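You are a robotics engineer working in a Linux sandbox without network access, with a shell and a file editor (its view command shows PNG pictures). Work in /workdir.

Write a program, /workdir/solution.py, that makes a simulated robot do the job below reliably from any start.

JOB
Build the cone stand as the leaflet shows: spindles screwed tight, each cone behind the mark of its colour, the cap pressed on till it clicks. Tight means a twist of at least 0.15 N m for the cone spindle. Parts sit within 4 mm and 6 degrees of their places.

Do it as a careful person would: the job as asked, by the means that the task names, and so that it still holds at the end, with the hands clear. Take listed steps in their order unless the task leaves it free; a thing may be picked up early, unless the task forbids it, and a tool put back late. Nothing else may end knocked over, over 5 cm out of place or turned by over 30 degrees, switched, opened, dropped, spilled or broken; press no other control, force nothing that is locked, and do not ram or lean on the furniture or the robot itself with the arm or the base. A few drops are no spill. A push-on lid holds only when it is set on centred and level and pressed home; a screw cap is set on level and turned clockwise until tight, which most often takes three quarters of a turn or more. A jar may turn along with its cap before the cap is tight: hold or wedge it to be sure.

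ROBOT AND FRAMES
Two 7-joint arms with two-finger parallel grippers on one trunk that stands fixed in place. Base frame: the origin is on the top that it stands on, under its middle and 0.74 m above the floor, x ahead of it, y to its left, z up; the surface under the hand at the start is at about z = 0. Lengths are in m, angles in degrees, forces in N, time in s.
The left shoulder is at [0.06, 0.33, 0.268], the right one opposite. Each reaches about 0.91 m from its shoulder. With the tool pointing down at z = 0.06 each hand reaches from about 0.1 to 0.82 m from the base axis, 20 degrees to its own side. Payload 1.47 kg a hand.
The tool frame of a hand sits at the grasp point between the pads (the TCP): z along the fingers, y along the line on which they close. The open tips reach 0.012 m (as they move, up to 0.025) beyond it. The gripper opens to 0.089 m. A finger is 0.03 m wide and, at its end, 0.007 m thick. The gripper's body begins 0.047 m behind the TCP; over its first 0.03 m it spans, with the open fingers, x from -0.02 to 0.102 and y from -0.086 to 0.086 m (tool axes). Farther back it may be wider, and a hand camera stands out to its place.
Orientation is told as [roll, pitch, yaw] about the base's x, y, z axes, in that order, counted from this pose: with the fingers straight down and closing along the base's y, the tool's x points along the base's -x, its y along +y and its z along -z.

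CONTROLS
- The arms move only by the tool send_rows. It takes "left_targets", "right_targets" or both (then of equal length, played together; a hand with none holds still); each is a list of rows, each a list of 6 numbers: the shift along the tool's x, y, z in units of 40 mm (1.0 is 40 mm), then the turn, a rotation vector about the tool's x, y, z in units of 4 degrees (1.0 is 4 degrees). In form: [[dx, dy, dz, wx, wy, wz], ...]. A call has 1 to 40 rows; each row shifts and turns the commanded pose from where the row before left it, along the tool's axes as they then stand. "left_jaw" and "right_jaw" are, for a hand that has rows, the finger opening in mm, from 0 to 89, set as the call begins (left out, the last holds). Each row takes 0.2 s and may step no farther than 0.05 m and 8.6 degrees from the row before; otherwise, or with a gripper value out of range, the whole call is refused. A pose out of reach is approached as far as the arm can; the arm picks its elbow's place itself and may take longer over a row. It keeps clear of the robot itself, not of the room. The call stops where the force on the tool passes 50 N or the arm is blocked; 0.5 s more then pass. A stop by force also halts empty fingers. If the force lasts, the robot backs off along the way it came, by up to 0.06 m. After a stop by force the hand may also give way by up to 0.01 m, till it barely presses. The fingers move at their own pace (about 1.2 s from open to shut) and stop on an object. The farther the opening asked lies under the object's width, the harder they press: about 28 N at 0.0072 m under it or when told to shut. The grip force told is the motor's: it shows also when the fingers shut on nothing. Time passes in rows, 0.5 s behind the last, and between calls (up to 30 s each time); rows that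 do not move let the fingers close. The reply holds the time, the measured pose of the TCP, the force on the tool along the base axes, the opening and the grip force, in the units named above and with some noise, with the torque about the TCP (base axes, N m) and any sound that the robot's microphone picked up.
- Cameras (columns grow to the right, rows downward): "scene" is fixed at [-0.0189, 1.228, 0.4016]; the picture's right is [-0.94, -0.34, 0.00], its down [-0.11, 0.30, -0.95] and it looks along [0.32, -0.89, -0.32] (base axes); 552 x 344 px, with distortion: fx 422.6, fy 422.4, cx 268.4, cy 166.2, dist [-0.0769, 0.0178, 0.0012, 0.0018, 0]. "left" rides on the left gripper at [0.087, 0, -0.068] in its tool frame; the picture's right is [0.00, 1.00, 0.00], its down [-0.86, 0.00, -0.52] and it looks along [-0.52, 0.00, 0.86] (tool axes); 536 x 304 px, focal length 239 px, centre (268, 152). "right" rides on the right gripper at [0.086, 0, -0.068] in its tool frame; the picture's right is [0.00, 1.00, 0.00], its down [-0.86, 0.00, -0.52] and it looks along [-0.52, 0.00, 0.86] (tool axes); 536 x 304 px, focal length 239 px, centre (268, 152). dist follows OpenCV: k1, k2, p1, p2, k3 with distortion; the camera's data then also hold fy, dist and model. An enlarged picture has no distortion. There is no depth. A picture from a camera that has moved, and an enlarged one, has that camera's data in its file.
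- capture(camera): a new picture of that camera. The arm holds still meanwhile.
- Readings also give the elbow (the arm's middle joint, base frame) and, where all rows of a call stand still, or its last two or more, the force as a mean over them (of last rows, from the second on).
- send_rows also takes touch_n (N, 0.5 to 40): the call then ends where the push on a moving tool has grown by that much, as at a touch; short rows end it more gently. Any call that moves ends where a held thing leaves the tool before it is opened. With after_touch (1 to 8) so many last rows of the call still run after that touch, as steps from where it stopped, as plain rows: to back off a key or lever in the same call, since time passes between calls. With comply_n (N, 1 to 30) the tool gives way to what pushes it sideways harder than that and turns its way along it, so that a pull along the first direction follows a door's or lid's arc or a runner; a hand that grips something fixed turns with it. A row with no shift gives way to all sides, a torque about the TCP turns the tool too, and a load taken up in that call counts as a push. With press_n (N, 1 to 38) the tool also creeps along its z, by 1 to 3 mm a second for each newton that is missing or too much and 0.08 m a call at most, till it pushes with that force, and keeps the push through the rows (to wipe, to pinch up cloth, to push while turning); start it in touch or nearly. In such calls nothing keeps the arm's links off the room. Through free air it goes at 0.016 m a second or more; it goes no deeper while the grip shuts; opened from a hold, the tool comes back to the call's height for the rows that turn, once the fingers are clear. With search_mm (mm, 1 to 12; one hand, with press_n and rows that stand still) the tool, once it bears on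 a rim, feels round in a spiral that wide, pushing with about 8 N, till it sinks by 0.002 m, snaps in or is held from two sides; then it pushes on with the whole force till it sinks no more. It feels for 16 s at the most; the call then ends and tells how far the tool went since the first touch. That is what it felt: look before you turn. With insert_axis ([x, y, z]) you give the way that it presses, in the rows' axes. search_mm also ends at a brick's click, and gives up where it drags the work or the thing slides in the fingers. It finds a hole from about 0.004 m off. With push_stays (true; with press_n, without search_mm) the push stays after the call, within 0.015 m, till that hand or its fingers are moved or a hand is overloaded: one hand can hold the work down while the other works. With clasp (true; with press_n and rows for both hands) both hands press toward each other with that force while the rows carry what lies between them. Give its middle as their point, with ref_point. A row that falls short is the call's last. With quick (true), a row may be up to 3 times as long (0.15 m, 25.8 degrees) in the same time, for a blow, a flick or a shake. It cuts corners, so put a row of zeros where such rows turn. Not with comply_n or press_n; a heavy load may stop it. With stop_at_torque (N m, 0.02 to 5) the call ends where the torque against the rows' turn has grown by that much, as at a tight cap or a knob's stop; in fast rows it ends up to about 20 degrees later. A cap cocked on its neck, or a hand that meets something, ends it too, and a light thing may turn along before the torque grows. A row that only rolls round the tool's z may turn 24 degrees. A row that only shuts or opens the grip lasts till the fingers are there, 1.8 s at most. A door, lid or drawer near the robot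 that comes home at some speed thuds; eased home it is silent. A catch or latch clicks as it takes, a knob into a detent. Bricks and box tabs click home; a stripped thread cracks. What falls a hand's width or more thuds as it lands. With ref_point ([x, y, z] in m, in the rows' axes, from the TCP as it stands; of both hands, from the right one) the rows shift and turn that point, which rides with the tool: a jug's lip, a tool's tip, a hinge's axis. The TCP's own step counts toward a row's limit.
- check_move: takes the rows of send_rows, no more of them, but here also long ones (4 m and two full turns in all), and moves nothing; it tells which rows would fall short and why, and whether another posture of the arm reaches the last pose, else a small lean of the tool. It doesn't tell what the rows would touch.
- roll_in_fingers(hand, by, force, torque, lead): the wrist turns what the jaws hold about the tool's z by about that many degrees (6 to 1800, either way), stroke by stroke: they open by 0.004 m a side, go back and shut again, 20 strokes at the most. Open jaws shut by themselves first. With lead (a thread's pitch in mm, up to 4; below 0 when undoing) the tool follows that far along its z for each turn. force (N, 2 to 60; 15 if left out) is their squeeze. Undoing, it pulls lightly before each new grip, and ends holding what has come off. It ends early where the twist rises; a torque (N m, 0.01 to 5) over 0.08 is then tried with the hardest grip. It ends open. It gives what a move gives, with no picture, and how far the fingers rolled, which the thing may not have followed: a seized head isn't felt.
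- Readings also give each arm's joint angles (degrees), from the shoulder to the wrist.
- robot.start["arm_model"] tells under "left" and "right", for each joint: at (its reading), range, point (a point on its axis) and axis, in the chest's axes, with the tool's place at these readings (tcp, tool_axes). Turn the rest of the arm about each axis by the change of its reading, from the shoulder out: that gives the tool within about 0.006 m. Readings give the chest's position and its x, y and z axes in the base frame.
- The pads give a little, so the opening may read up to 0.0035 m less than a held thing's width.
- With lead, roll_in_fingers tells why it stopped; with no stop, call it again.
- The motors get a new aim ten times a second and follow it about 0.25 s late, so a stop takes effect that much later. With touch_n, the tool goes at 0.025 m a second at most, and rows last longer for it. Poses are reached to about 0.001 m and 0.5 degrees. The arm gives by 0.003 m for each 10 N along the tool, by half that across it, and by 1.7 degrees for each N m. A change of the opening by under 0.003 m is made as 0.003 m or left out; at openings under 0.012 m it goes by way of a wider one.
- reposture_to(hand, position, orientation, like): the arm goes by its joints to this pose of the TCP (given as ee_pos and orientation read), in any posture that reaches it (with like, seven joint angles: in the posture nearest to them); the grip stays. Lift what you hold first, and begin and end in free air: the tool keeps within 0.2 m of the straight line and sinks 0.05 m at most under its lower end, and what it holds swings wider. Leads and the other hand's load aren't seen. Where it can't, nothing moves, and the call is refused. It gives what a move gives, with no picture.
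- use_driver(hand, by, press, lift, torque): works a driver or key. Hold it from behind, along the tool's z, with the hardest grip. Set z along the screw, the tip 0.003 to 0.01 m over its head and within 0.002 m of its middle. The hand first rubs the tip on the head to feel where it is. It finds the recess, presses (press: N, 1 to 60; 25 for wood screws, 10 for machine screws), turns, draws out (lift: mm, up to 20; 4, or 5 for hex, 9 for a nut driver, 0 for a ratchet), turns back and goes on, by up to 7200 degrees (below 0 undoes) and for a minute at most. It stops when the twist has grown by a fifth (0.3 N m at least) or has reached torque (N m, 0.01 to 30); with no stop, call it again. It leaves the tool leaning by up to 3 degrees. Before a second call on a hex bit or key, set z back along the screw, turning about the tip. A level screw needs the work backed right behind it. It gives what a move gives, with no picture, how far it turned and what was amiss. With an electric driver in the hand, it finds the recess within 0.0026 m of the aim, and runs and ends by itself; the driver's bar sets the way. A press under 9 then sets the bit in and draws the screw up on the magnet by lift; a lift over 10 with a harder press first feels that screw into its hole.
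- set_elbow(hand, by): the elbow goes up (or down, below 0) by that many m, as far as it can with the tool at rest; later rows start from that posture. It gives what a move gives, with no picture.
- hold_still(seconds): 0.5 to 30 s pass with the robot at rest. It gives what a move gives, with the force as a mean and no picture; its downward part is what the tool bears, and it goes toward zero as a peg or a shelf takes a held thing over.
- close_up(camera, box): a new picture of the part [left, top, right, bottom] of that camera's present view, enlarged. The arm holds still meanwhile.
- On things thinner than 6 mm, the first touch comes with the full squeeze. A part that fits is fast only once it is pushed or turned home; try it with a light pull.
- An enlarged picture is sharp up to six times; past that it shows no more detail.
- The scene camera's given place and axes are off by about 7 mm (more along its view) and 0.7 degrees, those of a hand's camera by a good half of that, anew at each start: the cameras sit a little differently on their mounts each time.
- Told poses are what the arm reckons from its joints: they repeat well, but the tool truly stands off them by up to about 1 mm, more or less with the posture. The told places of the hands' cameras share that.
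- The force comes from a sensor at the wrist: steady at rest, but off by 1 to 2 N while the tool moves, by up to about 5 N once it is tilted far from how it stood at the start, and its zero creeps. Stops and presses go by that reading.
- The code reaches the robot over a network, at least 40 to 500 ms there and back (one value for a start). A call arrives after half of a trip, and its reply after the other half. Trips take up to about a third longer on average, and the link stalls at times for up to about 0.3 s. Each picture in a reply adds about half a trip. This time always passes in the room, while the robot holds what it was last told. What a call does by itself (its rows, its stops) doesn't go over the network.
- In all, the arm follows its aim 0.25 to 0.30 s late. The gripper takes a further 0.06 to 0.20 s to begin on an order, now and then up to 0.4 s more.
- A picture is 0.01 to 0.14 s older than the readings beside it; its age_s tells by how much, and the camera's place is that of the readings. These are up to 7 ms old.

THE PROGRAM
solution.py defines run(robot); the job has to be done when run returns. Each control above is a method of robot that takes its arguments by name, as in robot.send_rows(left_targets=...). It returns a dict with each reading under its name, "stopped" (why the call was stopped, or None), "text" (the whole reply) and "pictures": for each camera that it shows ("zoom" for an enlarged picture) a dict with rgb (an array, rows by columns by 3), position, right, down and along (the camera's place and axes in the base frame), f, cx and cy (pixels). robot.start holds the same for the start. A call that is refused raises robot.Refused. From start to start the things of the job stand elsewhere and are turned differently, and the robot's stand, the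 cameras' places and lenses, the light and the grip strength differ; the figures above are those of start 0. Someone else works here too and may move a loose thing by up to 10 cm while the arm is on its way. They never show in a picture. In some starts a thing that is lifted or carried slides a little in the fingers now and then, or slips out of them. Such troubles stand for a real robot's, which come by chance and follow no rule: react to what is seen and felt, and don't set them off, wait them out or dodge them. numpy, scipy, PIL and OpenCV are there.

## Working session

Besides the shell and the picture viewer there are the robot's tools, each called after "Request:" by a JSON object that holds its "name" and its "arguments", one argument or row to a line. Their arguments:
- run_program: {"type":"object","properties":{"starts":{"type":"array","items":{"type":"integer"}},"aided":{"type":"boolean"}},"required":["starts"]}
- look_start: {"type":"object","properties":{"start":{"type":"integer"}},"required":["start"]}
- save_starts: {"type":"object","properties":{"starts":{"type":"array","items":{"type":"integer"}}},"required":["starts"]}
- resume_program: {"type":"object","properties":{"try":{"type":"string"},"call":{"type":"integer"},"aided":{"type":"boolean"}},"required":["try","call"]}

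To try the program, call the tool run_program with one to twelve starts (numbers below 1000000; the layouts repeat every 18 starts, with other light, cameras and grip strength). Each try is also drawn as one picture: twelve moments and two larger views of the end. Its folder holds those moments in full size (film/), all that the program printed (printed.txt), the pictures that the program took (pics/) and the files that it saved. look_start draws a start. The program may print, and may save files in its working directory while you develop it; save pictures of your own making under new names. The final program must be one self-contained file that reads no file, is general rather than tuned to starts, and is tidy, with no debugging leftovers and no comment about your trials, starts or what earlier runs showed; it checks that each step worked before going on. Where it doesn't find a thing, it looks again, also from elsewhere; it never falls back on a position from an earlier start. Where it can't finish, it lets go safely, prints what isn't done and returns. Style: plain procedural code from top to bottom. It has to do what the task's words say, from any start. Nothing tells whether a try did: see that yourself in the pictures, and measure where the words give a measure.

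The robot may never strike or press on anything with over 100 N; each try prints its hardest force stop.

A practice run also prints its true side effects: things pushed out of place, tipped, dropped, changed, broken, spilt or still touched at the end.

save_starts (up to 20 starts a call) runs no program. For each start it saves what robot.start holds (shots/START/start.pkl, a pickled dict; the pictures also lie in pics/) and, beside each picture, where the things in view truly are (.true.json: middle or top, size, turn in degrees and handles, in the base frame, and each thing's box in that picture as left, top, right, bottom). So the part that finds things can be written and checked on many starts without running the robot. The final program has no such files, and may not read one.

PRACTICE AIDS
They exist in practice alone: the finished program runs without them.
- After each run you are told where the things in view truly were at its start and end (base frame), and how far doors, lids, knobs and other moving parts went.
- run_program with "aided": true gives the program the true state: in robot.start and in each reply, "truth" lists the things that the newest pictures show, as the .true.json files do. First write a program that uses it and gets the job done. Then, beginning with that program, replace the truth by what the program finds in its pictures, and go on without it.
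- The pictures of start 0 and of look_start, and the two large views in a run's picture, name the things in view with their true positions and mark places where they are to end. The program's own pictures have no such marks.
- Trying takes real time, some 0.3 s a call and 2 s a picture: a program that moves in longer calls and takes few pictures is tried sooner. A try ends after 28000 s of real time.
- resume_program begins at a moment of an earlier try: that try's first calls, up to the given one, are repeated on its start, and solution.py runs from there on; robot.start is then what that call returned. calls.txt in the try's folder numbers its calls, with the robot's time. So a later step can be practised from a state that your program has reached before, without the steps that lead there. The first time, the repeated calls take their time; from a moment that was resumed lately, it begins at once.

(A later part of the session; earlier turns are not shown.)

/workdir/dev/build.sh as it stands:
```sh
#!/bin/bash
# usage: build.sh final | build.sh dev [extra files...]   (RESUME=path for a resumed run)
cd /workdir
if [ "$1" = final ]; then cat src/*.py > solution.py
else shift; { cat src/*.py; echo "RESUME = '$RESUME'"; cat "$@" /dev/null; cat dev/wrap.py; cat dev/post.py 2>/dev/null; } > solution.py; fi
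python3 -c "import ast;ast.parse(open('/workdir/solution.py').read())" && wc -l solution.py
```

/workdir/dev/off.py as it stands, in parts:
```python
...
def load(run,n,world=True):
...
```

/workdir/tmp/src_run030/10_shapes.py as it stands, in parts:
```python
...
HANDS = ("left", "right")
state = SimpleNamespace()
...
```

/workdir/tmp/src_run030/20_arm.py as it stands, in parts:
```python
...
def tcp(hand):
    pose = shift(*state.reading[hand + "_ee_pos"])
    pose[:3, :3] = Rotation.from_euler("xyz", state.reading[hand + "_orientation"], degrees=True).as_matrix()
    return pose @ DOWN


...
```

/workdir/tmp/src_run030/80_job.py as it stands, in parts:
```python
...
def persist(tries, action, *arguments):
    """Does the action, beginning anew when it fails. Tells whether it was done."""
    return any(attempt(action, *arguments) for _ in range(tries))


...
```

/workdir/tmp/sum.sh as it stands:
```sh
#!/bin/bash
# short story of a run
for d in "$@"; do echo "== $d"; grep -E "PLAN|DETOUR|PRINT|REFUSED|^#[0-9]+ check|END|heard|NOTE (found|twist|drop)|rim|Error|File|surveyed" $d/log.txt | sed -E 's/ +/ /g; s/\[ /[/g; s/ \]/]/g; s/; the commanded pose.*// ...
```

```bash
cd /workdir && cat dev/e_rec.py; sed -n 268,274p runs/030_start2033/calls.txt; cat > dev/r3.py <<'E'
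def resumed():
    d = pickle.load(open('/workdir/runs/030_start2033/v074.pkl', 'rb'))
    for t, (k, p, lost, placed) in zip(state.things, d['things']): t.pose, t.lost = p, lost
    state.aims = {h: tcp(h) for h in HANDS}
    persist(4, do_step, 'dish', 1)
E
RESUME=/workdir/runs/030_start2033/c047.pkl dev/build.sh dev dev/r3.py
```

```text
DROP.rate = {'dish': .2, 'spindle': .2, 'yellow cone': .25, 'red cone': .25, 'lower pole': .4, 'upper pole': .4, 'bar': .5, 'cap': .5}; DROP.most = 5
def true_of(thing, near):
    name = {'dish': 'cone dish', 'spindle': 'cone spindle', 'red cone': 'thread cone', 'yellow cone': 'thread cone', 'bar': 'thread guide bar', 'cap': 'pole cap'}.get(thing.kind, thing.kind)
    mine = [t for t in (DEV.truth or []) if t['name'] == name]
    others = [middle(t) for t in standing_things() if t is not thing and t.kind.split()[-1] == thing.kind.split()[-1] and not t.kind.endswith('pole')]
    mine = [t for t in mine if all(norm(np.array(t['centre']) - o) > 0.015 for o in others)]
    t = min(mine, key=lambda t: norm((np.array(t['centre']) - near)[:2]), default=None)
    return t and (mm(t['centre']).tolist(), t['yaw'], t['tilt'])
def tighten(spindle): spindle.done = True
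_find_part = find_part
def find_part(thing):
    checkpoint('before find ' + thing.kind)
    try: pose = _find_part(thing)
    except Failed:
        say('NOTE found nothing; truth', true_of(thing, middle(thing))); raise
    t = new_thing(thing.kind, pose)
    say('NOTE found middle', mm(middle(t)), 'lean', round(lean(pose)), 'truth', true_of(thing, middle(t)))
    return pose
_candidates = candidates
def candidates(kind, point):
    r = _candidates(kind, point)
    say('NOTE found candidates', kind, mm(point), [(mm(middle(t)).round().tolist(), round(t.evidence, 2)) for t in r])
    return r
268 442.5 s reposture_to
269 444.2 s reposture_to
270 445.1 s send_rows
271 445.3 s close_up
272 462.7 s close_up
273 464.6 s reposture_to
274 465.5 s send_rows
2503 solution.py
```

Request:
{"name": "resume_program", "arguments": {
  "try": "030_start2033",
  "call": 271,
  "aided": true
}}

```text
start 2033: the program ran to its end; ended at 621 s after 111 calls; force stops 0; side effects: none; picture: runs/031_start2033/film.png
truly, at the start (base frame, m): cone dish middle [0.1, 0.729, 0.007], turned 20.0 degrees; thread cone middle [0.364, 0.37, 0.084], turned 2.0 degrees; cone dish middle [0.38, 0.666, 0.007], turned 154.0 degrees; thread cone middle [0.403, 0.509, 0.084], turned 34.0 degrees; lower pole middle [0.385, 0.275, 0.087], turned -90.0 degrees; upper pole middle [0.385, 0.185, 0.094], turned -90.0 degrees; thread guide bar middle [0.042, 0.159, 0.008], turned -9.0 degrees; cone spindle middle [0.226, 0.203, 0.048], turned -10.0 degrees; cone spindle middle [0.309, 0.178, 0.01], turned -129.0 degrees; cone stand base middle [0.225, 0.4, 0.026], turned -90.0 degrees; leaflet middle [0.61, 0.36, 0.133], turned -89.0 degrees; base foam middle [0.29, -0.145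, 0.012], turned 0.0 degrees
truly, at the end (base frame, m): cone dish middle [0.1, 0.729, 0.007], turned 20.0 degrees; thread cone middle [0.364, 0.37, 0.084], turned 2.0 degrees; cone dish middle [0.224, 0.314, 0.025], turned 162.0 degrees; thread cone middle [0.403, 0.509, 0.084], turned 34.0 degrees; lower pole middle [0.385, 0.275, 0.087], turned -90.0 degrees; upper pole middle [0.385, 0.185, 0.094], turned -90.0 degrees; thread guide bar middle [0.263, 0.689, 0.008], turned 60.0 degrees; cone spindle middle [0.226, 0.203, 0.048], turned -10.0 degrees; cone spindle middle [0.309, 0.178, 0.01], turned -129.0 degrees; pole cap middle [0.082, 0.23, 0.009], turned -29.0 degrees; cone stand base middle [0.225, 0.4, 0.026], turned -90.0 degrees; leaflet middle [0.61, 0.36, 0.133], turned -89.0 degrees
```

```bash
cd /workdir && grep -v "repost\|send_r l {targets: [0-9]}" runs/031_start2033/log.txt | sed -E 's/ +/ /g' | cut -c1-200 | head -50
```

```text
 match o0 v0 dish sup 0.05 n 94 share 0.82 d [-2. 1.8 0.8] [-0.1 0.1 -0. ] at [226.6 316.4 18.8]
 match o1 v1 dish sup 0.05 n 93 share 0.81 d [1.6 1.8 2.7] [-0.5 -0.5 -0. ] at [226.5 312.8 20.7]
 match o2 v2 dish sup 0.01 n 92 share 0.78 d [ 0.2 0.1 -1.9] [ 0. -0.1 -0. ] at [224.9 314.2 16.1]
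NOTE found dish [166. 378.8 26.7] lean 29
PLAN pick dish left tilt -20 cost 5.1 at [166. 378.8 26.7] lean 29 [-58. -40. -1. 164. 8. 73. -93.]
#83 t497 send_r l {targets: 1, jaw: 19.0} p[181.4 465.4 143. ] F[-0.1, -0.2, 0.0] M[0.03, -0.02, 0.0] g18.9 q[-57 -41 -1 164 8 73 -93] 
 match o3 v11 dish sup 0.94 n 107 share 0.82 d [-0.1 0.1 -0. ] [ 0. 0. -0.] at [165.9 378.9 26.7]
#87 t501 send_r l {targets: 8, touch_n: 5} p[180.3 452.7 105.6] F[-0.1, 0.1, 0.1] M[-0.01, -0.02, -0.01] g18.9 q[-56 -39 -1 170 9 66 -93] 
 match o4 v12 dish sup 0.94 n 103 share 0.79 d [ 0.3 0.5 -0. ] [-0. 0. -0.] at [166.2 379.4 26.7]
#89 t505 send_r l {targets: 15, touch_n: 5} p[179.6 437.7 62.1] F[-0.2, -0.1, 0.3] M[0.02, -0.04, 0.01] g18.9 q[-53 -34 -1 176 12 55 -93] 
 match o5 v13 dish sup 0.78 n 101 share 0.78 d [ 0.4 -0.3 -0. ] [-0. 0. -0.] at [166.6 379.1 26.7]
#91 t507 send_r l {targets: 1, jaw: 0.0} p[179.6 437.9 62.2] F[-0.8, -0.6, 0.2] M[0.13, -0.13, 0.03] g5.1 q[-53 -34 -1 176 12 54 -93] 
#92 t509 send_r l {targets: 8, touch_n: 15} p[179.6 438.1 103. ] F[0.5, 0.3, -1.3] M[0.14, -0.09, 0.03] g6.1 q[-55 -43 0 173 10 67 -91] 
DETOUR to [363.7 649.6 9.9] lean 11 cost 5.8 [-52. 32. -1. 96. 3. 77. -54.]
 match o6 v14 dish sup 0.16 n 96 share 0.74 d [ 0.1 -0.1 0.2] [ 0.1 -0.3 -0. ] at [363.2 649.5 49.6]
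 match o7 v14 dish sup 0.19 n 95 share 0.73 d [-1.2 -0.1 -4.3] [ 0.1 0.4 -0. ] at [363.3 651.2 54. ]
 match o8 v14 dish sup 0.24 n 97 share 0.75 d [-0.3 -0.4 5.6] [-2.6 -1.6 0.5] at [360.8 646.9 47.3]
#98 t517 send_r l {targets: 8, touch_n: 4} p[360. 710.3 53.1] F[-0.4, -0.2, -0.3] M[0.04, -0.05, 0.01] g3.2 q[-52 35 -1 97 4 73 -55] 
#99 t520 send_r l {targets: 12, touch_n: 2} p[359.8 710.7 42.2] F[-0.2, -0.1, -0.4] M[0.03, -0.03, 0.0] g3.2 q[-52 36 -1 97 4 72 -55] 
#100 t523 send_r l {targets: 12, touch_n: 2} p[360.1 710.9 30.9] F[-0.3, -0.2, -0.4] M[0.03, -0.04, 0.0] g3.2 q[-52 37 -1 97 4 70 -55] 
 seated dish [363.3 650. 9.9] lean 11.0
#101 t524 send_r l {targets: 1, jaw: 19.0} p[360.3 710.9 31.4] F[-0.3, -1.0, 1.3] M[0.01, -0.05, -0.01] g18.9 q[-52 37 -1 97 4 70 -55] 
#102 t526 send_r l {targets: 5, touch_n: 8} p[363.9 719.4 31.4] F[-0.4, -0.3, 0.0] M[0.04, -0.05, 0.0] g18.9 q[-52 39 -2 94 4 72 -55] 
#106 t532 send_r l {targets: 1, jaw: 89.0} p[380.1 751.2 328.3] F[-0.3, -0.3, -0.1] M[0.02, -0.04, -0.01] g88.8 q[-53 44 -2 35 4 126 -53] 
NOTE found dish [374.2 648.5 0. ] lean 0
PLAN pick dish left tilt -20 cost 0.7 at [374.2 648.5 0. ] lean 0 [-43. 26. -1. 100. -1. 74. -4.]
#131 t580 send_r l {targets: 1, jaw: 40.0} p[403.2 672. 112. ] F[-0.5, -0.2, -0.1] M[0.01, -0.07, 0.01] g39.7 q[-43 26 -2 100 -1 74 -5] 
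 match o9 v23 dish sup 1.00 n 110 share 0.85 d [-0.2 -0.5 0. ] [ 0. 0. -0.] at [374.1 648. 0. ]
#135 t584 send_r l {targets: 9, touch_n: 5} p[392.3 663.2 74.3] F[-0.5, -0.3, -0.2] M[0.02, -0.07, 0.0] g39.7 q[-43 27 -2 106 -1 68 -5] 
 match o10 v24 dish sup 1.00 n 102 share 0.78 d [-0.2 0. 0. ] [ 0. 0. -0.] at [373.9 648.1 0. ]
#137 t589 send_r l {targets: 16, touch_n: 5} p[380.8 653.6 31.6] F[-0.6, 0.0, -0.1] M[-0.01, -0.09, 0.01] g39.2 q[-43 29 -2 111 -1 61 -5] 
 match o11 v25 dish sup 0.89 n 96 share 0.74 d [1. 0.7 0. ] [ 0. 0. -0.] at [374.9 648.8 0. ]
#139 t591 send_r l {targets: 1, jaw: 0.0} p[381. 653.7 32. ] F[-0.4, -0.2, 0.2] M[0.03, -0.07, 0.0] g24.8 q[-43 29 -2 111 -1 61 -5] 
#140 t593 send_r l {targets: 8, touch_n: 15} p[381.1 654.3 72.1] F[-0.6, -0.3, -0.5] M[0.03, -0.08, 0.0] g24.8 q[-42 25 -2 110 -1 66 -5] 
 match o12 v26 dish sup 0.89 n 97 share 0.75 d [-0.1 0. 0.1] [ 0.1 -0.2 -0. ] at [225.3 314.8 86.1]
 match o13 v26 dish sup 0.93 n 97 share 0.75 d [-0.3 0.1 0.3] [ 0.1 -0.3 -0. ] at [225. 314.9 86. ]
 match o14 v26 dish sup 0.93 n 97 share 0.75 d [-0.3 0.1 0.3] [ 0.1 -0.3 -0. ] at [225. 314.8 86. ]
 match o15 v27 base sup 0.95 n 148 share 0.60 d [-0.1 -0.2 0. ] [ 0. 0. -0.] at [224.9 399.5 0. ]
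#151 t607 hold_s l {seconds: 0.5} p[231.3 310.8 118.8] F[-0.6, 0.0, -0.5] M[0.0, -0.09, -0.02] g24.8 q[ 14 -37 -1 166 -6 70 -13] 
#152 t609 send_r l {targets: 8, touch_n: 5} p[231.5 309.9 78.8] F[-0.5, -0.1, -0.4] M[0.02, -0.09, -0.03] g24.8 q[ 14 -30 -1 170 -7 59 -12] 
#154 t614 send_r l {targets: 13, touch_n: 3} p[231.7 310.2 69.7] F[1.1, 0.6, -1.0] M[0.01, -0.16, -0.03] g24.8 q[ 14 -28 -1 170 -7 57 -12] STOP stopped in row 13 (left hand): the force on the tool cha
 rim [ 0.3 -0.2] sunk 4.4 [ 1.1 0.6 -1. ]
#155 t618 send_r l {targets: 16, touch_n: 4} p[231.7 310.2 50.4] F[0.7, 0.4, 0.1] M[-0.04, -0.12, -0.02] g24.3 q[ 14 -23 -1 171 -8 51 -11] STOP stopped in row 16 (left hand): the force on the tool cha
 seated dish [224.8 314.2 18.3] lean 0.1
#156 t619 send_r l {targets: 1, jaw: 40.0} p[230.7 309.7 50.5] F[-0.5, 0.0, -0.2] M[0.01, -0.07, -0.02] g39.7 q[ 14 -23 -1 171 -8 51 -11] 
 match o16 v28 dish sup 0.91 n 101 share 0.78 d [0.6 0.2 0.5] [-0. -0. -0.] at [224.7 313.8 18.5]
CHECKPOINT 158 done dish real 575
END real 575 calls 158 views 29
```

View /workdir/runs/031_start2033/film.png

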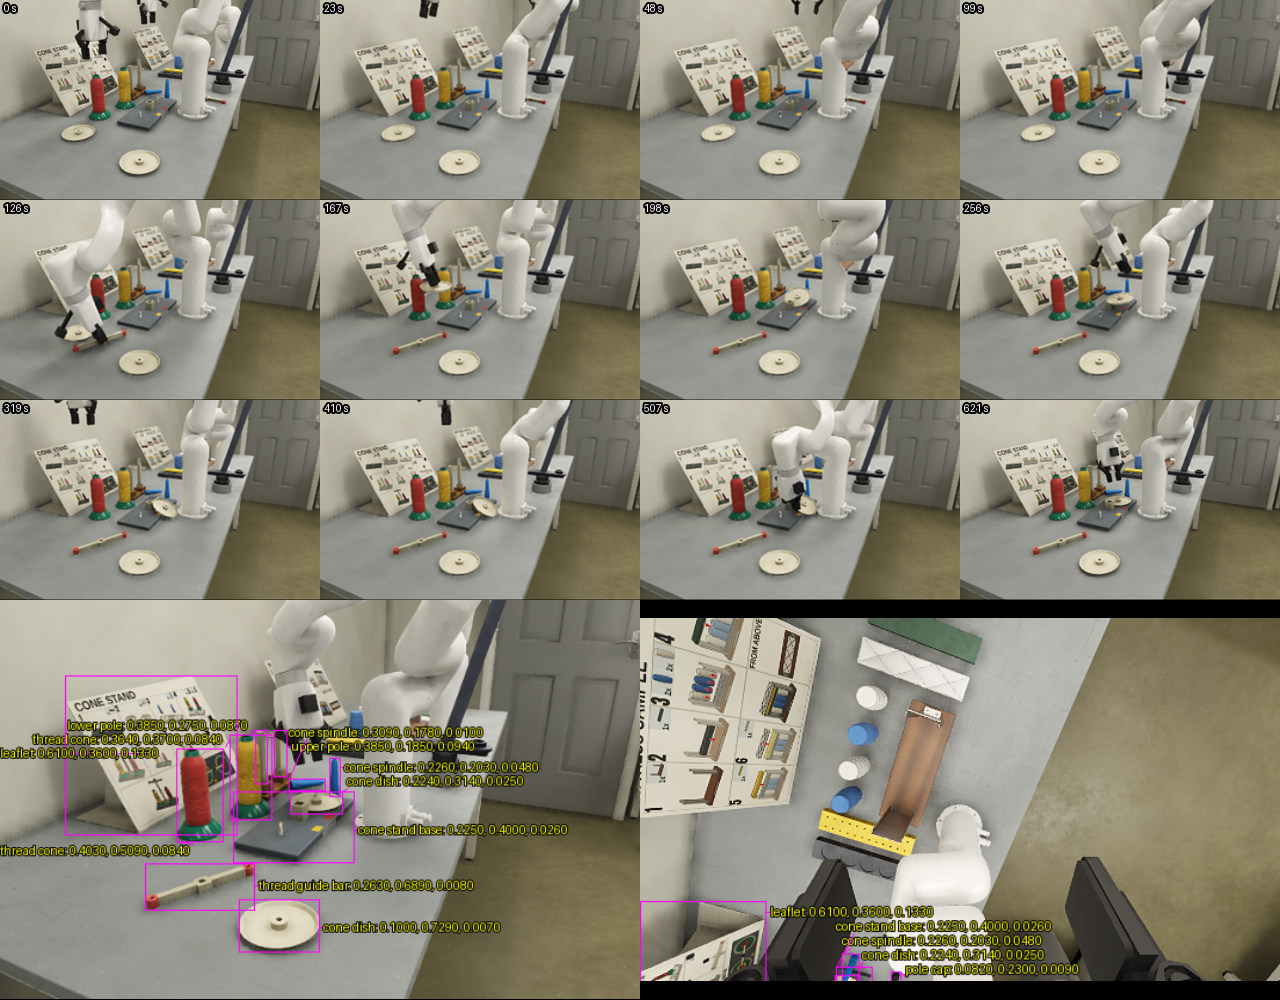

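```bash
cd /workdir && W=200 tmp/sum.sh runs/027_start156 | grep -v REFUSED | head -30; echo; grep -h "NOTE found" runs/02[3-9]_*/log.txt runs/030_*/log.txt | grep -v "candidates\|middle\|nothing" | sed -E 's/ +/ /g; s/\[ /[/' | awk '{$1="";$2="";print}' | sort | awk '{k=$1" "$2; print}' | uniq | cut -c1-60 | column -c 200 | head -60
```

```text
== runs/027_start156
CHECKPOINT 45 surveyed real 221
NOTE drop dish at [335.3 606.1 226.]
PRINT Trouble: the dish slipped out of the fingers.
NOTE found candidates dish [324.3 580.4 20.] [([262.0, 617.0, 17.0], np.float64(0.63)), ([262.0, 617.0, 17.0], np.float64(0.62)), ([262.0, 617.0, 17.0], np.float64(0.62)), ([262.0, 617.0, 17.0], np.fl
NOTE found middle [262.1 616.6 14.4] lean 15 truth ([262.0, 617.0, 17.0], 128.0, 165)
NOTE found dish [261.2 615.1 7.6] lean 15
PLAN pick dish left tilt 0 cost 2.9 at [261.2 615.1 7.6] lean 15 [-39. 3. -17. 130. 2. 62. 3.]
PRINT Trouble: the fingers met something on the way to the dish.
PLAN pick dish left tilt 0 cost 4.8 at [261.7 615.8 7.6] lean 15 [-40. 3. -16. 130. 2. 62. 63.]
PRINT Trouble: the fingers met something on the way to the dish.
PLAN pick dish left tilt 0 cost 6.1 at [260.7 615.2 7.6] lean 15 [-40. 3. -16. 130. 2. 62. -57.]
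PRINT Trouble: the fingers met something on the way to the dish.
PLAN pick dish left tilt 0 cost 7.2 at [261.7 614.5 7.6] lean 15 [-72. 3. 16. 130. 1. 62. -115.]
PRINT Trouble: the fingers met something on the way to the dish.
PLAN pick dish left tilt 0 cost 8.4 at [261.4 613.6 7.6] lean 15 [-35. 3. -21. 130. 2. 62. 123.]
PRINT Trouble: the fingers met something on the way to the dish.
PLAN pick dish left tilt 0 cost 10.0 at [260.7 614.1 7.6] lean 15 [-37. 3. -19. 130. 2. 62. 3.]
PRINT Trouble: the fingers met something on the way to the dish.
PLAN pick dish left tilt -30 cost 10.9 at [262.3 614.9 7.6] lean 15 [-72. 24. -1. 109. 19. 83. 42.]
PRINT Trouble: the dish is not where it was.
NOTE found candidates dish [263.2 616.5 20.] [([263.0, 616.0, 17.0], np.float64(0.63)), ([263.0, 616.0, 17.0], np.float64(0.63)), ([263.0, 616.0, 17.0], np.float64(0.63)), ([263.0, 616.0, 17.0], np.fl
NOTE found middle [263.6 617. 17.8] lean 165 truth ([263.0, 617.0, 17.0], 128.0, 165)
NOTE found dish [264.4 618.7 24.6] lean 165
DETOUR to [406.4 602.4 0.] lean 0 cost 0.4 [-34. -3. -4. 128. -0. 55. -18.]
DETOUR to [406.4 602.4 0.] lean 0 cost 0.5 [-38. 5. -0. 117. 0. 68. 2.]
PRINT Trouble: there is no way to take the dish.
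NOTE found candidates dish [263.6 617. 20.] [([263.0, 616.0, 17.0], np.float64(0.64)), ([263.0, 616.0, 17.0], np.float64(0.64)), ([263.0, 616.0, 17.0], np.float64(0.64)), ([263.0, 616.0, 17.0], np.flo
NOTE found middle [263.3 615.7 14.] lean 15 truth ([263.0, 617.0, 17.0], 128.0, 165)
NOTE found dish [262.4 614.1 7.3] lean 15
bash: column: command not found
```

```bash
cd /workdir && for r in 2024 2042; do for n in $(grep -n "did not get" runs/030_start$r/log.txt | cut -d: -f1); do echo "---- $r"; sed -n "$((n-7)),$((n+2))p" runs/030_start$r/log.txt | sed -E 's/ +/ /g; s/M\[[^]]*\]//' | cut -c1-250; done; done; grep -l "leant on" runs/030_*/log.txt
```

```text
---- 2024
 match o107 v100 cap sup 1.00 n 90 share 1.00 d [-0.1 0.8 0. ] [ 0. 0. -0.] at [ 108.6 -258.2 0. ]
#532 t875 send_r r {targets: 1, jaw: 0.0} p[ 108. -240.4 31. ] F[-1.6, -1.9, -1.0]  g23.2 q[ 71 -3 8 165 -9 62 -4] 
#533 t876 send_r r {targets: 8, touch_n: 15} p[ 108. -240.5 35. ] F[-1.5, -1.9, -1.4]  g23.2 q[ 71 -4 8 166 -9 63 -5] right hand out of reach, approached as far as the arm can: row 2 (row 2: the arm would meet the robot's body; short by 0.005 m and 0
DETOUR to [ 287.6 -492.5 0. ] lean 0 cost 4.4 [-37. 20. -1. 123. 2. 82. 2.]
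#534 check right hand would fall short: row 1, 2, 3, 4, 5 (row 1: the arm would meet the robot's body; short by 0.03 m and 0.0 degrees; another posture of the arm reaches the last pose)
#535 t879 send_r r {targets: 6, touch_n: 10} p[ 107.3 -190.9 48.3] F[-1.5, -2.1, -1.4]  g23.2 q[ 71 1 10 156 -7 68 -4] 
#536 t882 send_r r {targets: 7} p[ 106.4 -191.6 311.7] F[-1.5, -2.4, -1.4]  g23.2 q[ 76 -28 6 132 -6 119 -12] 
PRINT Trouble: the right hand did not get where it should (out of reach).
 match o108 v101 cap sup 1.00 n 55 share 0.61 d [-0.1 -0. 0. ] [ 0. 0. -0.] at [ 106.5 -209.5 280.8]
#538 t884 repost r {like: [61, -10, 6, 106, -18, 125, -27]} p[ 225.5 -131.2 380.2] F[-1.5, -1.9, -1.3]  g23.2 q[ 60 -10 7 106 -18 124 -27] 
---- 2042
 match o13 v19 dish sup 0.97 n 100 share 0.77 d [-0.4 0.1 0.2] [0.1 0.1 0. ] at [ 225.9 -234.3 18.2]
CHECKPOINT 80 done dish real 388
PLAN pick dish right tilt 0 cost 0.1 at [157.1 217.1 0. ] lean 0 [ 81. 23. -1. 106. 0. 51. 10.]
#82 t183 send_r r {targets: 8} p[ 256.4 -218.5 414.2] F[-0.1, -0.3, -0.3]  g39.7 q[ 28 -28 1 111 0 117 -1] 
#83 t186 repost r {like: [72, -3, -17, 84, -1, 109, 6]} p[287.8 -7. 438. ] F[-0.2, -0.1, -0.1]  g39.7 q[ 67 -3 -12 84 0 109 6] 
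#84 t188 repost r {like: [81, 22, -1, 57, 0, 101, 10]} p[156.9 216.4 413.6] F[-0.3, -0.1, -0.2]  g39.7 q[ 78 22 2 57 -1 101 11] 
#85 t190 send_r r {targets: 8} p[156.9 217.1 311.2] F[0.1, 0.1, 0.0]  g39.7 q[77 16 3 83 -1 81 12] right hand out of reach, approached as far as the arm can: row 3 (row 3: the arm would meet the other arm; short by 0.009 m and 0.0 degrees)
PRINT Trouble: the right hand did not get where it should (out of reach).
PLAN pick dish right tilt 0 cost 1.4 at [157.1 217.1 0. ] lean 0 [ 81. 23. -1. 106. 0. 51. 70.]
#86 t196 send_r r {targets: 3} p[157.1 216.9 413.9] F[-0.2, 0.0, -0.5]  g39.7 q[ 77 22 4 57 -2 101 12] 
---- 2042
#84 t188 repost r {like: [81, 22, -1, 57, 0, 101, 10]} p[156.9 216.4 413.6] F[-0.3, -0.1, -0.2]  g39.7 q[ 78 22 2 57 -1 101 11] 
#85 t190 send_r r {targets: 8} p[156.9 217.1 311.2] F[0.1, 0.1, 0.0]  g39.7 q[77 16 3 83 -1 81 12] right hand out of reach, approached as far as the arm can: row 3 (row 3: the arm would meet the other arm; short by 0.009 m and 0.0 degrees)
PRINT Trouble: the right hand did not get where it should (out of reach).
PLAN pick dish right tilt 0 cost 1.4 at [157.1 217.1 0. ] lean 0 [ 81. 23. -1. 106. 0. 51. 70.]
#86 t196 send_r r {targets: 3} p[157.1 216.9 413.9] F[-0.2, 0.0, -0.5]  g39.7 q[ 77 22 4 57 -2 101 12] 
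#87 t198 repost r {like: [81, 22, -1, 57, 1, 101, 70]} p[157.2 217. 413.9] F[-0.2, 0.0, -0.2]  g39.7 q[ 81 22 -2 57 1 101 70] 
#88 t200 send_r r {targets: 8} p[157.3 216.9 343.2] F[-0.2, 0.2, -0.2]  g39.7 q[81 16 -1 77 0 87 70] right hand out of reach, approached as far as the arm can: row 2 (row 2: the arm would meet the other arm; short by 0.004 m and 0.0 degrees)
PRINT Trouble: the right hand did not get where it should (out of reach).
PLAN pick dish right tilt 0 cost 2.5 at [157.1 217.1 0. ] lean 0 [ 78. 23. 2. 106. -1. 51. -88.]
#89 t205 send_r r {targets: 2} p[157.1 216.7 413.3] F[-0.3, 0.4, -0.5]  g39.7 q[ 80 22 -1 57 0 101 70] 
```

```bash
cd /workdir && sed -i "s/^DROP.rate = .*/DROP.rate = {'dish': .35, 'spindle': .25, 'yellow cone': .3, 'red cone': .3, 'lower pole': .35, 'upper pole': .35, 'bar': .45, 'cap': .45}; DROP.most = 7/" dev/e_rec.py && sed -i "s/^def tighten(spindle): spindle.done = True/def tighten(spindle): spindle.twist = 1/" dev/e_rec.py && dev/build.sh dev dev/drop.py dev/e_rec.py
```

```text
2562 solution.py
```

Request:
{"name": "run_program", "arguments": {
  "starts": [3006,3007,3008,3010,3011,3012,3014,3015,3016,3019,3021,3023],
  "aided": true
}}

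```text
start 3006: the program ran to its end; ended at 2049 s after 996 calls; force stops 0; side effects: none; picture: runs/032_start3006/film.png
truly, at the start (base frame, m): cone dish middle [0.206, 0.694, 0.007], turned -67.0 degrees; thread cone middle [0.378, 0.373, 0.084], turned 3.0 degrees; cone dish middle [0.384, 0.706, 0.007], turned 2.0 degrees; thread cone middle [0.402, 0.495, 0.084], turned 12.0 degrees; lower pole middle [0.385, 0.275, 0.087], turned -90.0 degrees; upper pole middle [0.385, 0.185, 0.094], turned -90.0 degrees; thread guide bar middle [0.231, 0.037, 0.008], turned -13.0 degrees; cone spindle middle [0.326, 0.293, 0.048], turned 1.0 degrees; cone spindle middle [0.274, 0.195, 0.048], turned -2.0 degrees; pole cap middle [0.16, 0.202, 0.009], turned 53.0 degrees; base foam middle [0.29, -0.145, 0.012], turned 0.0 degrees; cone stand base middle [0.225, 0.4, 0.026], turned -90.0 degrees; leaflet middle [0.62, 0.361, 0.133], turned -89.0 degrees; latex layer middle [0.29, -0.233, 0.012], turned 0.0 degrees
truly, at the end (base frame, m): cone dish middle [0.225, 0.314, 0.025], turned -165.0 degrees; thread cone middle [0.224, 0.486, 0.105], turned 46.0 degrees; cone dish middle [0.225, 0.486, 0.025], turned 10.0 degrees; thread cone middle [0.227, 0.317, 0.105], turned -147.0 degrees; lower pole middle [0.225, 0.4, 0.093], turned -90.0 degrees; upper pole middle [0.225, 0.4, 0.222], turned -90.0 degrees; thread guide bar middle [0.225, 0.4, 0.288], turned 89.0 degrees; pole cap middle [0.225, 0.4, 0.305], turned -30.0 degrees
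Trouble: the spindle slipped out of the fingers.
Trouble: the yellow cone is not where it was.
Trouble: the spindle slipped out of the fingers.
Trouble: the spindle slipped out of the fingers.
Trouble: the red cone slipped out of the fingers.
Trouble: the cap slipped out of the fingers.
Trouble: the cap slipped out of the fingers.
Trouble: the cap slipped out of the fingers.

start 3007: the program ran to its end; ended at 1091 s after 681 calls; force stops 0; side effects: none; picture: runs/032_start3007/film.png
truly, at the start (base frame, m): cone dish middle [0.12, 0.804, 0.007], turned -10.0 degrees; thread cone middle [0.363, 0.428, 0.084], turned 1.0 degrees; cone dish middle [0.325, 0.795, 0.007], turned 176.0 degrees; thread cone middle [0.388, 0.586, 0.084], turned 14.0 degrees; lower pole middle [0.385, 0.325, 0.087], turned -90.0 degrees; upper pole middle [0.385, 0.235, 0.094], turned -90.0 degrees; thread guide bar middle [0.376, 0.093, 0.008], turned 3.0 degrees; cone spindle middle [0.27, 0.245, 0.048], turned 20.0 degrees; cone spindle middle [0.33, 0.259, 0.01], turned -102.0 degrees; base foam middle [0.29, -0.095, 0.012], turned 0.0 degrees; cone stand base middle [0.225, 0.45, 0.026], turned -90.0 degrees; latex layer middle [0.29, -0.183, 0.012], turned 0.0 degrees; leaflet middle [0.591, 0.408, 0.133], turned -93.0 degrees; pocket spring middle [0.355, -0.274, 0.05], turned 70.0 degrees
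truly, at the end (base frame, m): cone dish middle [0.225, 0.535, 0.025], turned 6.0 degrees; thread cone middle [0.225, 0.534, 0.105], turned -42.0 degrees; cone dish middle [0.225, 0.365, 0.025], turned 163.0 degrees; thread cone middle [0.223, 0.367, 0.105], turned -41.0 degrees; lower pole middle [0.225, 0.45, 0.093], turned 0.0 degrees; upper pole middle [0.226, 0.45, 0.222], turned 0.0 degrees; thread guide bar middle [0.226, 0.451, 0.288], turned 90.0 degrees; pole cap middle [0.226, 0.45, 0.305], turned 147.0 degrees
Trouble: the dish slipped out of the fingers.
Trouble: the yellow cone slipped out of the fingers.
Trouble: the upper pole slipped out of the fingers.
Trouble: the fingers did not close on the upper pole.
Trouble: the bar is not where it was.

start 3008: the program ran to its end; ended at 929 s after 557 calls; force stops 0; side effects: none; picture: runs/032_start3008/film.png
truly, at the start (base frame, m): cone dish middle [0.201, 0.721, 0.007], turned -110.0 degrees; thread cone middle [0.403, 0.454, 0.084], turned 22.0 degrees; cone dish middle [0.395, 0.803, 0.007], turned -17.0 degrees; thread cone middle [0.367, 0.621, 0.084], turned 83.0 degrees; lower pole middle [0.385, 0.325, 0.087], turned -90.0 degrees; upper pole middle [0.385, 0.235, 0.094], turned -90.0 degrees; thread guide bar middle [0.297, 0.119, 0.008], turned 5.0 degrees; cone spindle middle [0.235, 0.254, 0.048], turned 2.0 degrees; cone spindle middle [0.281, 0.253, 0.048], turned -7.0 degrees; base foam middle [0.29, -0.095, 0.012], turned 0.0 degrees; cone stand base middle [0.225, 0.45, 0.026], turned -90.0 degrees; latex layer middle [0.29, -0.183, 0.012], turned 0.0 degrees; pocket spring middle [0.355, -0.274, 0.05], turned 70.0 degrees
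truly, at the end (base frame, m): cone dish middle [0.224, 0.364, 0.025], turned -172.0 degrees; thread cone middle [0.225, 0.536, 0.105], turned 52.0 degrees; cone dish middle [0.225, 0.534, 0.025], turned 36.0 degrees; thread cone middle [0.225, 0.365, 0.105], turned 64.0 degrees; lower pole middle [0.225, 0.449, 0.093], turned 0.0 degrees; upper pole middle [0.224, 0.45, 0.222], turned -90.0 degrees; thread guide bar middle [0.225, 0.45, 0.288], turned 89.0 degrees; pole cap middle [0.224, 0.45, 0.305], turned 96.0 degrees
Trouble: the dish slipped out of the fingers.
Trouble: the upper pole slipped out of the fingers.
Trouble: the upper pole slipped out of the fingers.
Trouble: the upper pole slipped out of the fingers.

start 3010: the program ran to its end; ended at 703 s after 404 calls; force stops 0; side effects: none; picture: runs/032_start3010/film.png
truly, at the start (base frame, m): cone dish middle [0.216, 0.791, 0.007], turned 8.0 degrees; thread cone middle [0.385, 0.415, 0.084], turned 38.0 degrees; cone dish middle [0.384, 0.72, 0.007], turned 150.0 degrees; thread cone middle [0.402, 0.562, 0.084], turned -81.0 degrees; lower pole middle [0.385, 0.325, 0.087], turned -90.0 degrees; upper pole middle [0.385, 0.235, 0.094], turned -90.0 degrees; thread guide bar middle [0.305, 0.039, 0.008], turned -37.0 degrees; cone spindle middle [0.254, 0.219, 0.048], turned 9.0 degrees; cone spindle middle [0.323, 0.267, 0.048], turned -4.0 degrees; pole cap middle [0.185, 0.227, 0.009], turned -168.0 degrees; leaflet middle [0.587, 0.448, 0.133], turned -93.0 degrees; cone stand base middle [0.225, 0.45, 0.026], turned -90.0 degrees; base foam middle [0.29, -0.095, 0.012], turned 0.0 degrees; latex layer middle [0.29, -0.183, 0.012], turned 0.0 degrees; pocket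 spring middle [0.355, -0.274, 0.05], turned 70.0 degrees
truly, at the end (base frame, m): cone dish middle [0.225, 0.535, 0.025], turned -8.0 degrees; thread cone middle [0.225, 0.537, 0.105], turned 67.0 degrees; cone dish middle [0.224, 0.364, 0.025], turned 156.0 degrees; thread cone middle [0.226, 0.365, 0.105], turned -97.0 degrees; lower pole middle [0.225, 0.45, 0.093], turned 0.0 degrees; upper pole middle [0.225, 0.45, 0.222], turned -91.0 degrees; thread guide bar middle [0.225, 0.449, 0.288], turned -91.0 degrees; pole cap middle [0.225, 0.45, 0.305], turned 136.0 degrees
Trouble: the spindle has slid between the fingers, or its place has shifted.
Trouble: the red cone slipped out of the fingers.
Trouble: the bar slipped out of the fingers.

start 3011: the program ran to its end; ended at 2160 s after 1182 calls; force stops 0; side effects: none; picture: runs/032_start3011/film.png
truly, at the start (base frame, m): cone dish middle [0.22, 0.649, 0.007], turned 81.0 degrees; thread cone middle [0.359, 0.376, 0.084], turned 3.0 degrees; cone dish middle [0.384, 0.732, 0.007], turned -24.0 degrees; thread cone middle [0.377, 0.525, 0.084], turned 21.0 degrees; lower pole middle [0.385, 0.275, 0.087], turned -90.0 degrees; upper pole middle [0.385, 0.185, 0.094], turned -90.0 degrees; thread guide bar middle [0.239, 0.03, 0.008], turned -126.0 degrees; cone spindle middle [0.267, 0.187, 0.048], turned 29.0 degrees; cone spindle middle [0.337, 0.203, 0.01], turned -80.0 degrees; base foam middle [0.29, -0.145, 0.012], turned 0.0 degrees; latex layer middle [0.29, -0.233, 0.012], turned 0.0 degrees; pocket spring middle [0.355, -0.324, 0.05], turned 70.0 degrees
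truly, at the end (base frame, m): cone dish middle [0.225, 0.316, 0.025], turned -17.0 degrees; thread cone middle [0.225, 0.488, 0.105], turned -88.0 degrees; cone dish middle [0.225, 0.485, 0.025], turned -34.0 degrees; thread cone middle [0.227, 0.312, 0.105], turned -38.0 degrees; lower pole middle [0.225, 0.426, 0.115], turned -90.0 degrees; upper pole middle [0.142, 0.299, 0.01], turned 2.0 degrees; thread guide bar middle [0.239, 0.03, 0.008], turned -126.0 degrees; pole cap middle [0.069, 0.237, 0.009], turned 9.0 degrees
Trouble: the dish slipped out of the fingers.
Trouble: the spindle slipped out of the fingers.
Trouble: the yellow cone slipped out of the fingers.
Trouble: the upper pole slipped out of the fingers.
Trouble: the upper pole has slid between the fingers, or its place has shifted.
Trouble: the upper pole jams above its place.
Trouble: the upper pole is not seen in its place.
Trouble: the lower pole is not where it was.
Trouble: no base is to be seen.
Trouble: no base is to be seen.
Trouble: the upper pole is not seen in its place.
Trouble: there is no way to take the upper pole.
Trouble: there is no way to take the upper pole.
Trouble: there is no way to take the upper pole.
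Trouble: there is no way to take the upper pole.
Trouble: there is no way to take the upper pole.
Trouble: there is no way to take the upper pole.
Trouble: there is no way to take the upper pole.
Trouble: there is no way to take the upper pole.
Not done: the upper pole.
Not done: the bar.
Not done: the cap.

start 3012: the program ran to its end; ended at 1725 s after 873 calls; force stops 0; side effects: none; picture: runs/032_start3012/film.png
truly, at the start (base frame, m): cone dish middle [0.11, 0.703, 0.007], turned 90.0 degrees; thread cone middle [0.4, 0.445, 0.084], turned -11.0 degrees; cone dish middle [0.347, 0.737, 0.007], turned 13.0 degrees; thread cone middle [0.417, 0.579, 0.084], turned 90.0 degrees; lower pole middle [0.385, 0.325, 0.087], turned -90.0 degrees; upper pole middle [0.385, 0.235, 0.094], turned -90.0 degrees; thread guide bar middle [0.21, 0.086, 0.008], turned -124.0 degrees; cone spindle middle [0.248, 0.243, 0.01], turned -87.0 degrees; cone spindle middle [0.322, 0.243, 0.048], turned 1.0 degrees; pole cap middle [0.19, 0.264, 0.009], turned 12.0 degrees; leaflet middle [0.607, 0.425, 0.133], turned -85.0 degrees; cone stand base middle [0.225, 0.45, 0.026], turned -90.0 degrees; base foam middle [0.29, -0.095, 0.012], turned 0.0 degrees; latex layer middle [0.29, -0.183, 0.012], turned 0.0 degrees; pocket spring middle [0.355, -0.274, 0.05], turned 70.0 degrees
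truly, at the end (base frame, m): cone dish middle [0.224, 0.364, 0.025], turned 13.0 degrees; thread cone middle [0.222, 0.536, 0.105], turned 19.0 degrees; cone dish middle [0.225, 0.536, 0.025], turned 53.0 degrees; thread cone middle [0.226, 0.365, 0.105], turned 69.0 degrees; lower pole middle [0.225, 0.45, 0.093], turned 0.0 degrees; upper pole middle [0.225, 0.45, 0.222], turned -180.0 degrees; thread guide bar middle [0.225, 0.45, 0.288], turned 90.0 degrees; pole cap middle [0.225, 0.45, 0.305], turned -29.0 degrees
Trouble: the dish slipped out of the fingers.
Trouble: the lower pole slipped out of the fingers.
Trouble: the upper pole slipped out of the fingers.
Trouble: the upper pole slipped out of the fingers.
Trouble: the fingers did not close on the upper pole.
Trouble: the upper pole slipped out of the fingers.
Trouble: the fingers did not close on the upper pole.
Trouble: the upper pole jams above its place.
Trouble: the cap slipped out of the fingers.

start 3014: the program ran to its end; ended at 1483 s after 843 calls; force stops 0; side effects: ts cone was dropped, not set down; ts pole high was dropped, not set down; picture: runs/032_start3014/film.png
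truly, at the start (base frame, m): cone dish middle [0.155, 0.216, 0.007], turned -88.0 degrees; thread cone middle [0.407, -0.18, 0.084], turned -14.0 degrees; cone dish middle [0.399, 0.136, 0.007], turned -99.0 degrees; thread cone middle [0.407, -0.04, 0.084], turned -163.0 degrees; lower pole middle [0.385, -0.275, 0.087], turned -90.0 degrees; upper pole middle [0.385, -0.365, 0.094], turned -90.0 degrees; thread guide bar middle [0.186, -0.532, 0.008], turned 34.0 degrees; cone spindle middle [0.254, -0.362, 0.01], turned 149.0 degrees; cone spindle middle [0.205, -0.414, 0.048], turned 22.0 degrees; pole cap middle [0.109, -0.258, 0.009], turned 29.0 degrees; leaflet middle [0.603, -0.12, 0.133], turned -95.0 degrees; base foam middle [0.29, -0.695, 0.012], turned 0.0 degrees; latex layer middle [0.29, -0.783, 0.012], turned 0.0 degrees; pocket spring middle [0.355, -0.874, 0.05], turned 70.0 degrees; cone stand base middle [0.225, -0.15, 0.026], turned -90.0 degrees
truly, at the end (base frame, m): cone dish middle [0.224, -0.065, 0.025], turned -78.0 degrees; thread cone middle [0.223, -0.066, 0.105], turned -63.0 degrees; cone dish middle [0.224, -0.235, 0.025], turned 172.0 degrees; thread cone middle [0.223, -0.237, 0.105], turned -107.0 degrees; lower pole middle [0.225, -0.15, 0.093], turned 90.0 degrees; upper pole middle [0.226, -0.15, 0.222], turned 0.0 degrees; thread guide bar middle [0.226, -0.15, 0.288], turned -91.0 degrees; pole cap middle [0.226, -0.15, 0.305], turned -147.0 degrees
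Trouble: the dish slipped out of the fingers.
Trouble: the dish is not where it was.
Trouble: the yellow cone slipped out of the fingers.
Trouble: the yellow cone slipped out of the fingers.
Trouble: something has been moved.
Trouble: the lower pole slipped out of the fingers.
Trouble: the lower pole slipped out of the fingers.
Trouble: the lower pole has slid between the fingers, or its place has shifted.
Trouble: the upper pole slipped out of the fingers.
Trouble: the upper pole slipped out of the fingers.
Trouble: the right hand did not get where it should (out of reach).

start 3015: the program ran to its end; ended at 862 s after 542 calls; force stops 0; side effects: none; picture: runs/032_start3015/film.png
truly, at the start (base frame, m): cone dish middle [0.208, 0.749, 0.007], turned -112.0 degrees; thread cone middle [0.359, 0.389, 0.084], turned 3.0 degrees; cone dish middle [0.409, 0.737, 0.007], turned -56.0 degrees; thread cone middle [0.418, 0.532, 0.084], turned -178.0 degrees; lower pole middle [0.385, 0.275, 0.087], turned -90.0 degrees; upper pole middle [0.385, 0.185, 0.094], turned -90.0 degrees; thread guide bar middle [0.14, 0.026, 0.008], turned 51.0 degrees; cone spindle middle [0.277, 0.175, 0.01], turned 169.0 degrees; pole cap middle [0.198, 0.157, 0.009], turned 4.0 degrees; base foam middle [0.29, -0.145, 0.012], turned 0.0 degrees; leaflet middle [0.604, 0.403, 0.133], turned -93.0 degrees; cone stand base middle [0.225, 0.4, 0.026], turned -90.0 degrees; latex layer middle [0.29, -0.233, 0.012], turned 0.0 degrees
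truly, at the end (base frame, m): cone dish middle [0.224, 0.315, 0.025], turned -153.0 degrees; thread cone middle [0.225, 0.487, 0.105], turned 44.0 degrees; cone dish middle [0.224, 0.486, 0.025], turned -56.0 degrees; thread cone middle [0.226, 0.315, 0.105], turned 131.0 degrees; lower pole middle [0.224, 0.4, 0.093], turned -90.0 degrees; upper pole middle [0.224, 0.4, 0.222], turned -90.0 degrees; thread guide bar middle [0.225, 0.4, 0.288], turned -90.0 degrees; pole cap middle [0.224, 0.4, 0.305], turned 156.0 degrees
Trouble: the dish slipped out of the fingers.
Trouble: the spindle has slid between the fingers, or its place has shifted.
Trouble: the spindle slipped out of the fingers.
Trouble: the spindle slipped out of the fingers.

start 3016: the program ran to its end; ended at 1345 s after 686 calls; force stops 0; side effects: none; picture: runs/032_start3016/film.png
truly, at the start (base frame, m): cone dish middle [0.09, 0.084, 0.007], turned -130.0 degrees; thread cone middle [0.393, -0.065, 0.084], turned 41.0 degrees; cone dish middle [0.219, 0.199, 0.007], turned 170.0 degrees; thread cone middle [0.301, 0.03, 0.084], turned 65.0 degrees; lower pole middle [0.467, -0.134, 0.087], turned -45.0 degrees; upper pole middle [0.53, -0.198, 0.094], turned -45.0 degrees; thread guide bar middle [0.596, -0.335, 0.008], turned 55.0 degrees; cone spindle middle [0.423, -0.273, 0.01], turned -102.0 degrees; cone spindle middle [0.495, -0.251, 0.01], turned -41.0 degrees; pole cap middle [0.288, -0.386, 0.009], turned 27.0 degrees; leaflet middle [0.549, 0.066, 0.133], turned -48.0 degrees; cone stand base middle [0.265, -0.159, 0.026], turned -45.0 degrees
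truly, at the end (base frame, m): cone dish middle [0.326, -0.22, 0.025], turned 174.0 degrees; thread cone middle [0.206, -0.098, 0.105], turned 33.0 degrees; cone dish middle [0.206, -0.098, 0.025], turned 142.0 degrees; thread cone middle [0.326, -0.219, 0.105], turned -177.0 degrees; lower pole middle [0.266, -0.159, 0.093], turned -135.0 degrees; upper pole middle [0.265, -0.159, 0.222], turned -46.0 degrees; thread guide bar middle [0.265, -0.159, 0.288], turned -46.0 degrees; pole cap middle [0.265, -0.159, 0.305], turned -10.0 degrees
Trouble: the spindle has slid between the fingers, or its place has shifted.
Trouble: the red cone slipped out of the fingers.
Trouble: the red cone slipped out of the fingers.
Trouble: the red cone slipped out of the fingers.
Trouble: the red cone is not where it was.
Trouble: the bar is not where it was.

start 3019: the program ran to its end; ended at 1405 s after 754 calls; force stops 0; side effects: none; picture: runs/032_start3019/film.png
truly, at the start (base frame, m): cone dish middle [0.061, 0.763, 0.007], turned -124.0 degrees; thread cone middle [0.416, 0.425, 0.084], turned -9.0 degrees; cone dish middle [0.3, 0.8, 0.007], turned -43.0 degrees; thread cone middle [0.4, 0.567, 0.084], turned 30.0 degrees; lower pole middle [0.385, 0.325, 0.087], turned -90.0 degrees; upper pole middle [0.385, 0.235, 0.094], turned -90.0 degrees; thread guide bar middle [0.159, 0.088, 0.008], turned -88.0 degrees; cone spindle middle [0.247, 0.21, 0.01], turned 83.0 degrees; cone spindle middle [0.343, 0.25, 0.01], turned -88.0 degrees; pole cap middle [0.292, 0.234, 0.009], turned 2.0 degrees; leaflet middle [0.613, 0.417, 0.133], turned -95.0 degrees; cone stand base middle [0.225, 0.45, 0.026], turned -90.0 degrees; base foam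 middle [0.29, -0.095, 0.012], turned 0.0 degrees; latex layer middle [0.29, -0.183, 0.012], turned 0.0 degrees; pocket spring middle [0.355, -0.274, 0.05], turned 70.0 degrees
truly, at the end (base frame, m): cone dish middle [0.225, 0.535, 0.025], turned -18.0 degrees; thread cone middle [0.222, 0.534, 0.105], turned 25.0 degrees; cone dish middle [0.224, 0.365, 0.025], turned -142.0 degrees; thread cone middle [0.226, 0.365, 0.105], turned 8.0 degrees; lower pole middle [0.225, 0.45, 0.093], turned 180.0 degrees; upper pole middle [0.225, 0.45, 0.222], turned -91.0 degrees; thread guide bar middle [0.225, 0.45, 0.288], turned -91.0 degrees; pole cap middle [0.225, 0.45, 0.305], turned -67.0 degrees
Trouble: the dish slipped out of the fingers.
Trouble: the dish slipped out of the fingers.
Trouble: the dish slipped out of the fingers.
Trouble: the dish slipped out of the fingers.
Trouble: the lower pole slipped out of the fingers.
Trouble: the lower pole has shifted.
Trouble: the upper pole slipped out of the fingers.
Trouble: the bar slipped out of the fingers.
Trouble: no clear way for the left hand.

start 3021: the program ran to its end; ended at 1811 s after 954 calls; force stops 0; side effects: ts pole low was dropped, not set down; ts pole high was dropped, not set down; picture: runs/032_start3021/film.png
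truly, at the start (base frame, m): cone dish middle [0.109, 0.684, 0.007], turned -100.0 degrees; thread cone middle [0.375, 0.414, 0.084], turned -105.0 degrees; cone dish middle [0.393, 0.767, 0.007], turned -145.0 degrees; thread cone middle [0.375, 0.56, 0.084], turned 25.0 degrees; lower pole middle [0.385, 0.325, 0.087], turned -90.0 degrees; upper pole middle [0.385, 0.235, 0.094], turned -90.0 degrees; thread guide bar middle [0.247, 0.142, 0.008], turned -176.0 degrees; cone spindle middle [0.231, 0.25, 0.01], turned -151.0 degrees; cone spindle middle [0.329, 0.204, 0.048], turned 20.0 degrees; pole cap middle [0.194, 0.192, 0.009], turned -22.0 degrees; leaflet middle [0.575, 0.406, 0.133], turned -84.0 degrees; base foam middle [0.29, -0.095, 0.012], turned 0.0 degrees; cone stand base middle [0.225, 0.45, 0.026], turned -90.0 degrees; latex layer middle [0.29, -0.183, 0.012], turned 0.0 degrees; pocket spring middle [0.355, -0.274, 0.05], turned 70.0 degrees
truly, at the end (base frame, m): cone dish middle [0.226, 0.365, 0.025], turned -128.0 degrees; thread cone middle [0.225, 0.536, 0.105], turned -77.0 degrees; cone dish middle [0.224, 0.535, 0.025], turned -153.0 degrees; thread cone middle [0.226, 0.365, 0.105], turned -4.0 degrees; lower pole middle [0.225, 0.45, 0.093], turned 0.0 degrees; upper pole middle [0.225, 0.45, 0.222], turned 0.0 degrees; thread guide bar middle [0.226, 0.45, 0.288], turned -90.0 degrees; pole cap middle [0.225, 0.45, 0.305], turned 36.0 degrees
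Trouble: the spindle slipped out of the fingers.
Trouble: the spindle slipped out of the fingers.
Trouble: the lower pole slipped out of the fingers.
Trouble: the lower pole slipped out of the fingers.
Trouble: the lower pole slipped out of the fingers.
Trouble: the lower pole slipped out of the fingers.
Trouble: the upper pole slipped out of the fingers.
Trouble: the bar is not where it was.
Trouble: the cap slipped out of the fingers.

start 3023: the program ran to its end; ended at 773 s after 478 calls; force stops 0; side effects: none; picture: runs/032_start3023/film.png
truly, at the start (base frame, m): cone dish middle [0.1, 0.729, 0.007], turned 20.0 degrees; thread cone middle [0.364, 0.37, 0.084], turned 2.0 degrees; cone dish middle [0.38, 0.666, 0.007], turned 154.0 degrees; thread cone middle [0.403, 0.509, 0.084], turned 34.0 degrees; lower pole middle [0.385, 0.275, 0.087], turned -90.0 degrees; upper pole middle [0.385, 0.185, 0.094], turned -90.0 degrees; thread guide bar middle [0.042, 0.159, 0.008], turned -9.0 degrees; cone spindle middle [0.226, 0.203, 0.048], turned -10.0 degrees; cone spindle middle [0.309, 0.178, 0.01], turned -129.0 degrees; pole cap middle [0.082, 0.23, 0.009], turned -29.0 degrees; leaflet middle [0.61, 0.36, 0.133], turned -89.0 degrees; cone stand base middle [0.225, 0.4, 0.026], turned -90.0 degrees; base foam middle [0.29, -0.145, 0.012], turned 0.0 degrees
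truly, at the end (base frame, m): cone dish middle [0.224, 0.485, 0.025], turned -15.0 degrees; thread cone middle [0.225, 0.486, 0.105], turned 45.0 degrees; cone dish middle [0.225, 0.315, 0.025], turned 83.0 degrees; thread cone middle [0.226, 0.315, 0.105], turned 8.0 degrees; lower pole middle [0.225, 0.4, 0.093], turned -90.0 degrees; upper pole middle [0.225, 0.399, 0.222], turned -90.0 degrees; thread guide bar middle [0.225, 0.4, 0.288], turned 90.0 degrees; pole cap middle [0.225, 0.399, 0.305], turned 42.0 degrees
Trouble: the bar slipped out of the fingers.
Trouble: the bar slipped out of the fingers.
Trouble: the dish has shifted.
Trouble: the bar slipped out of the fingers.
Trouble: the cap has slid between the fingers, or its place has shifted.
Trouble: the cap has slid between the fingers, or its place has shifted.
```

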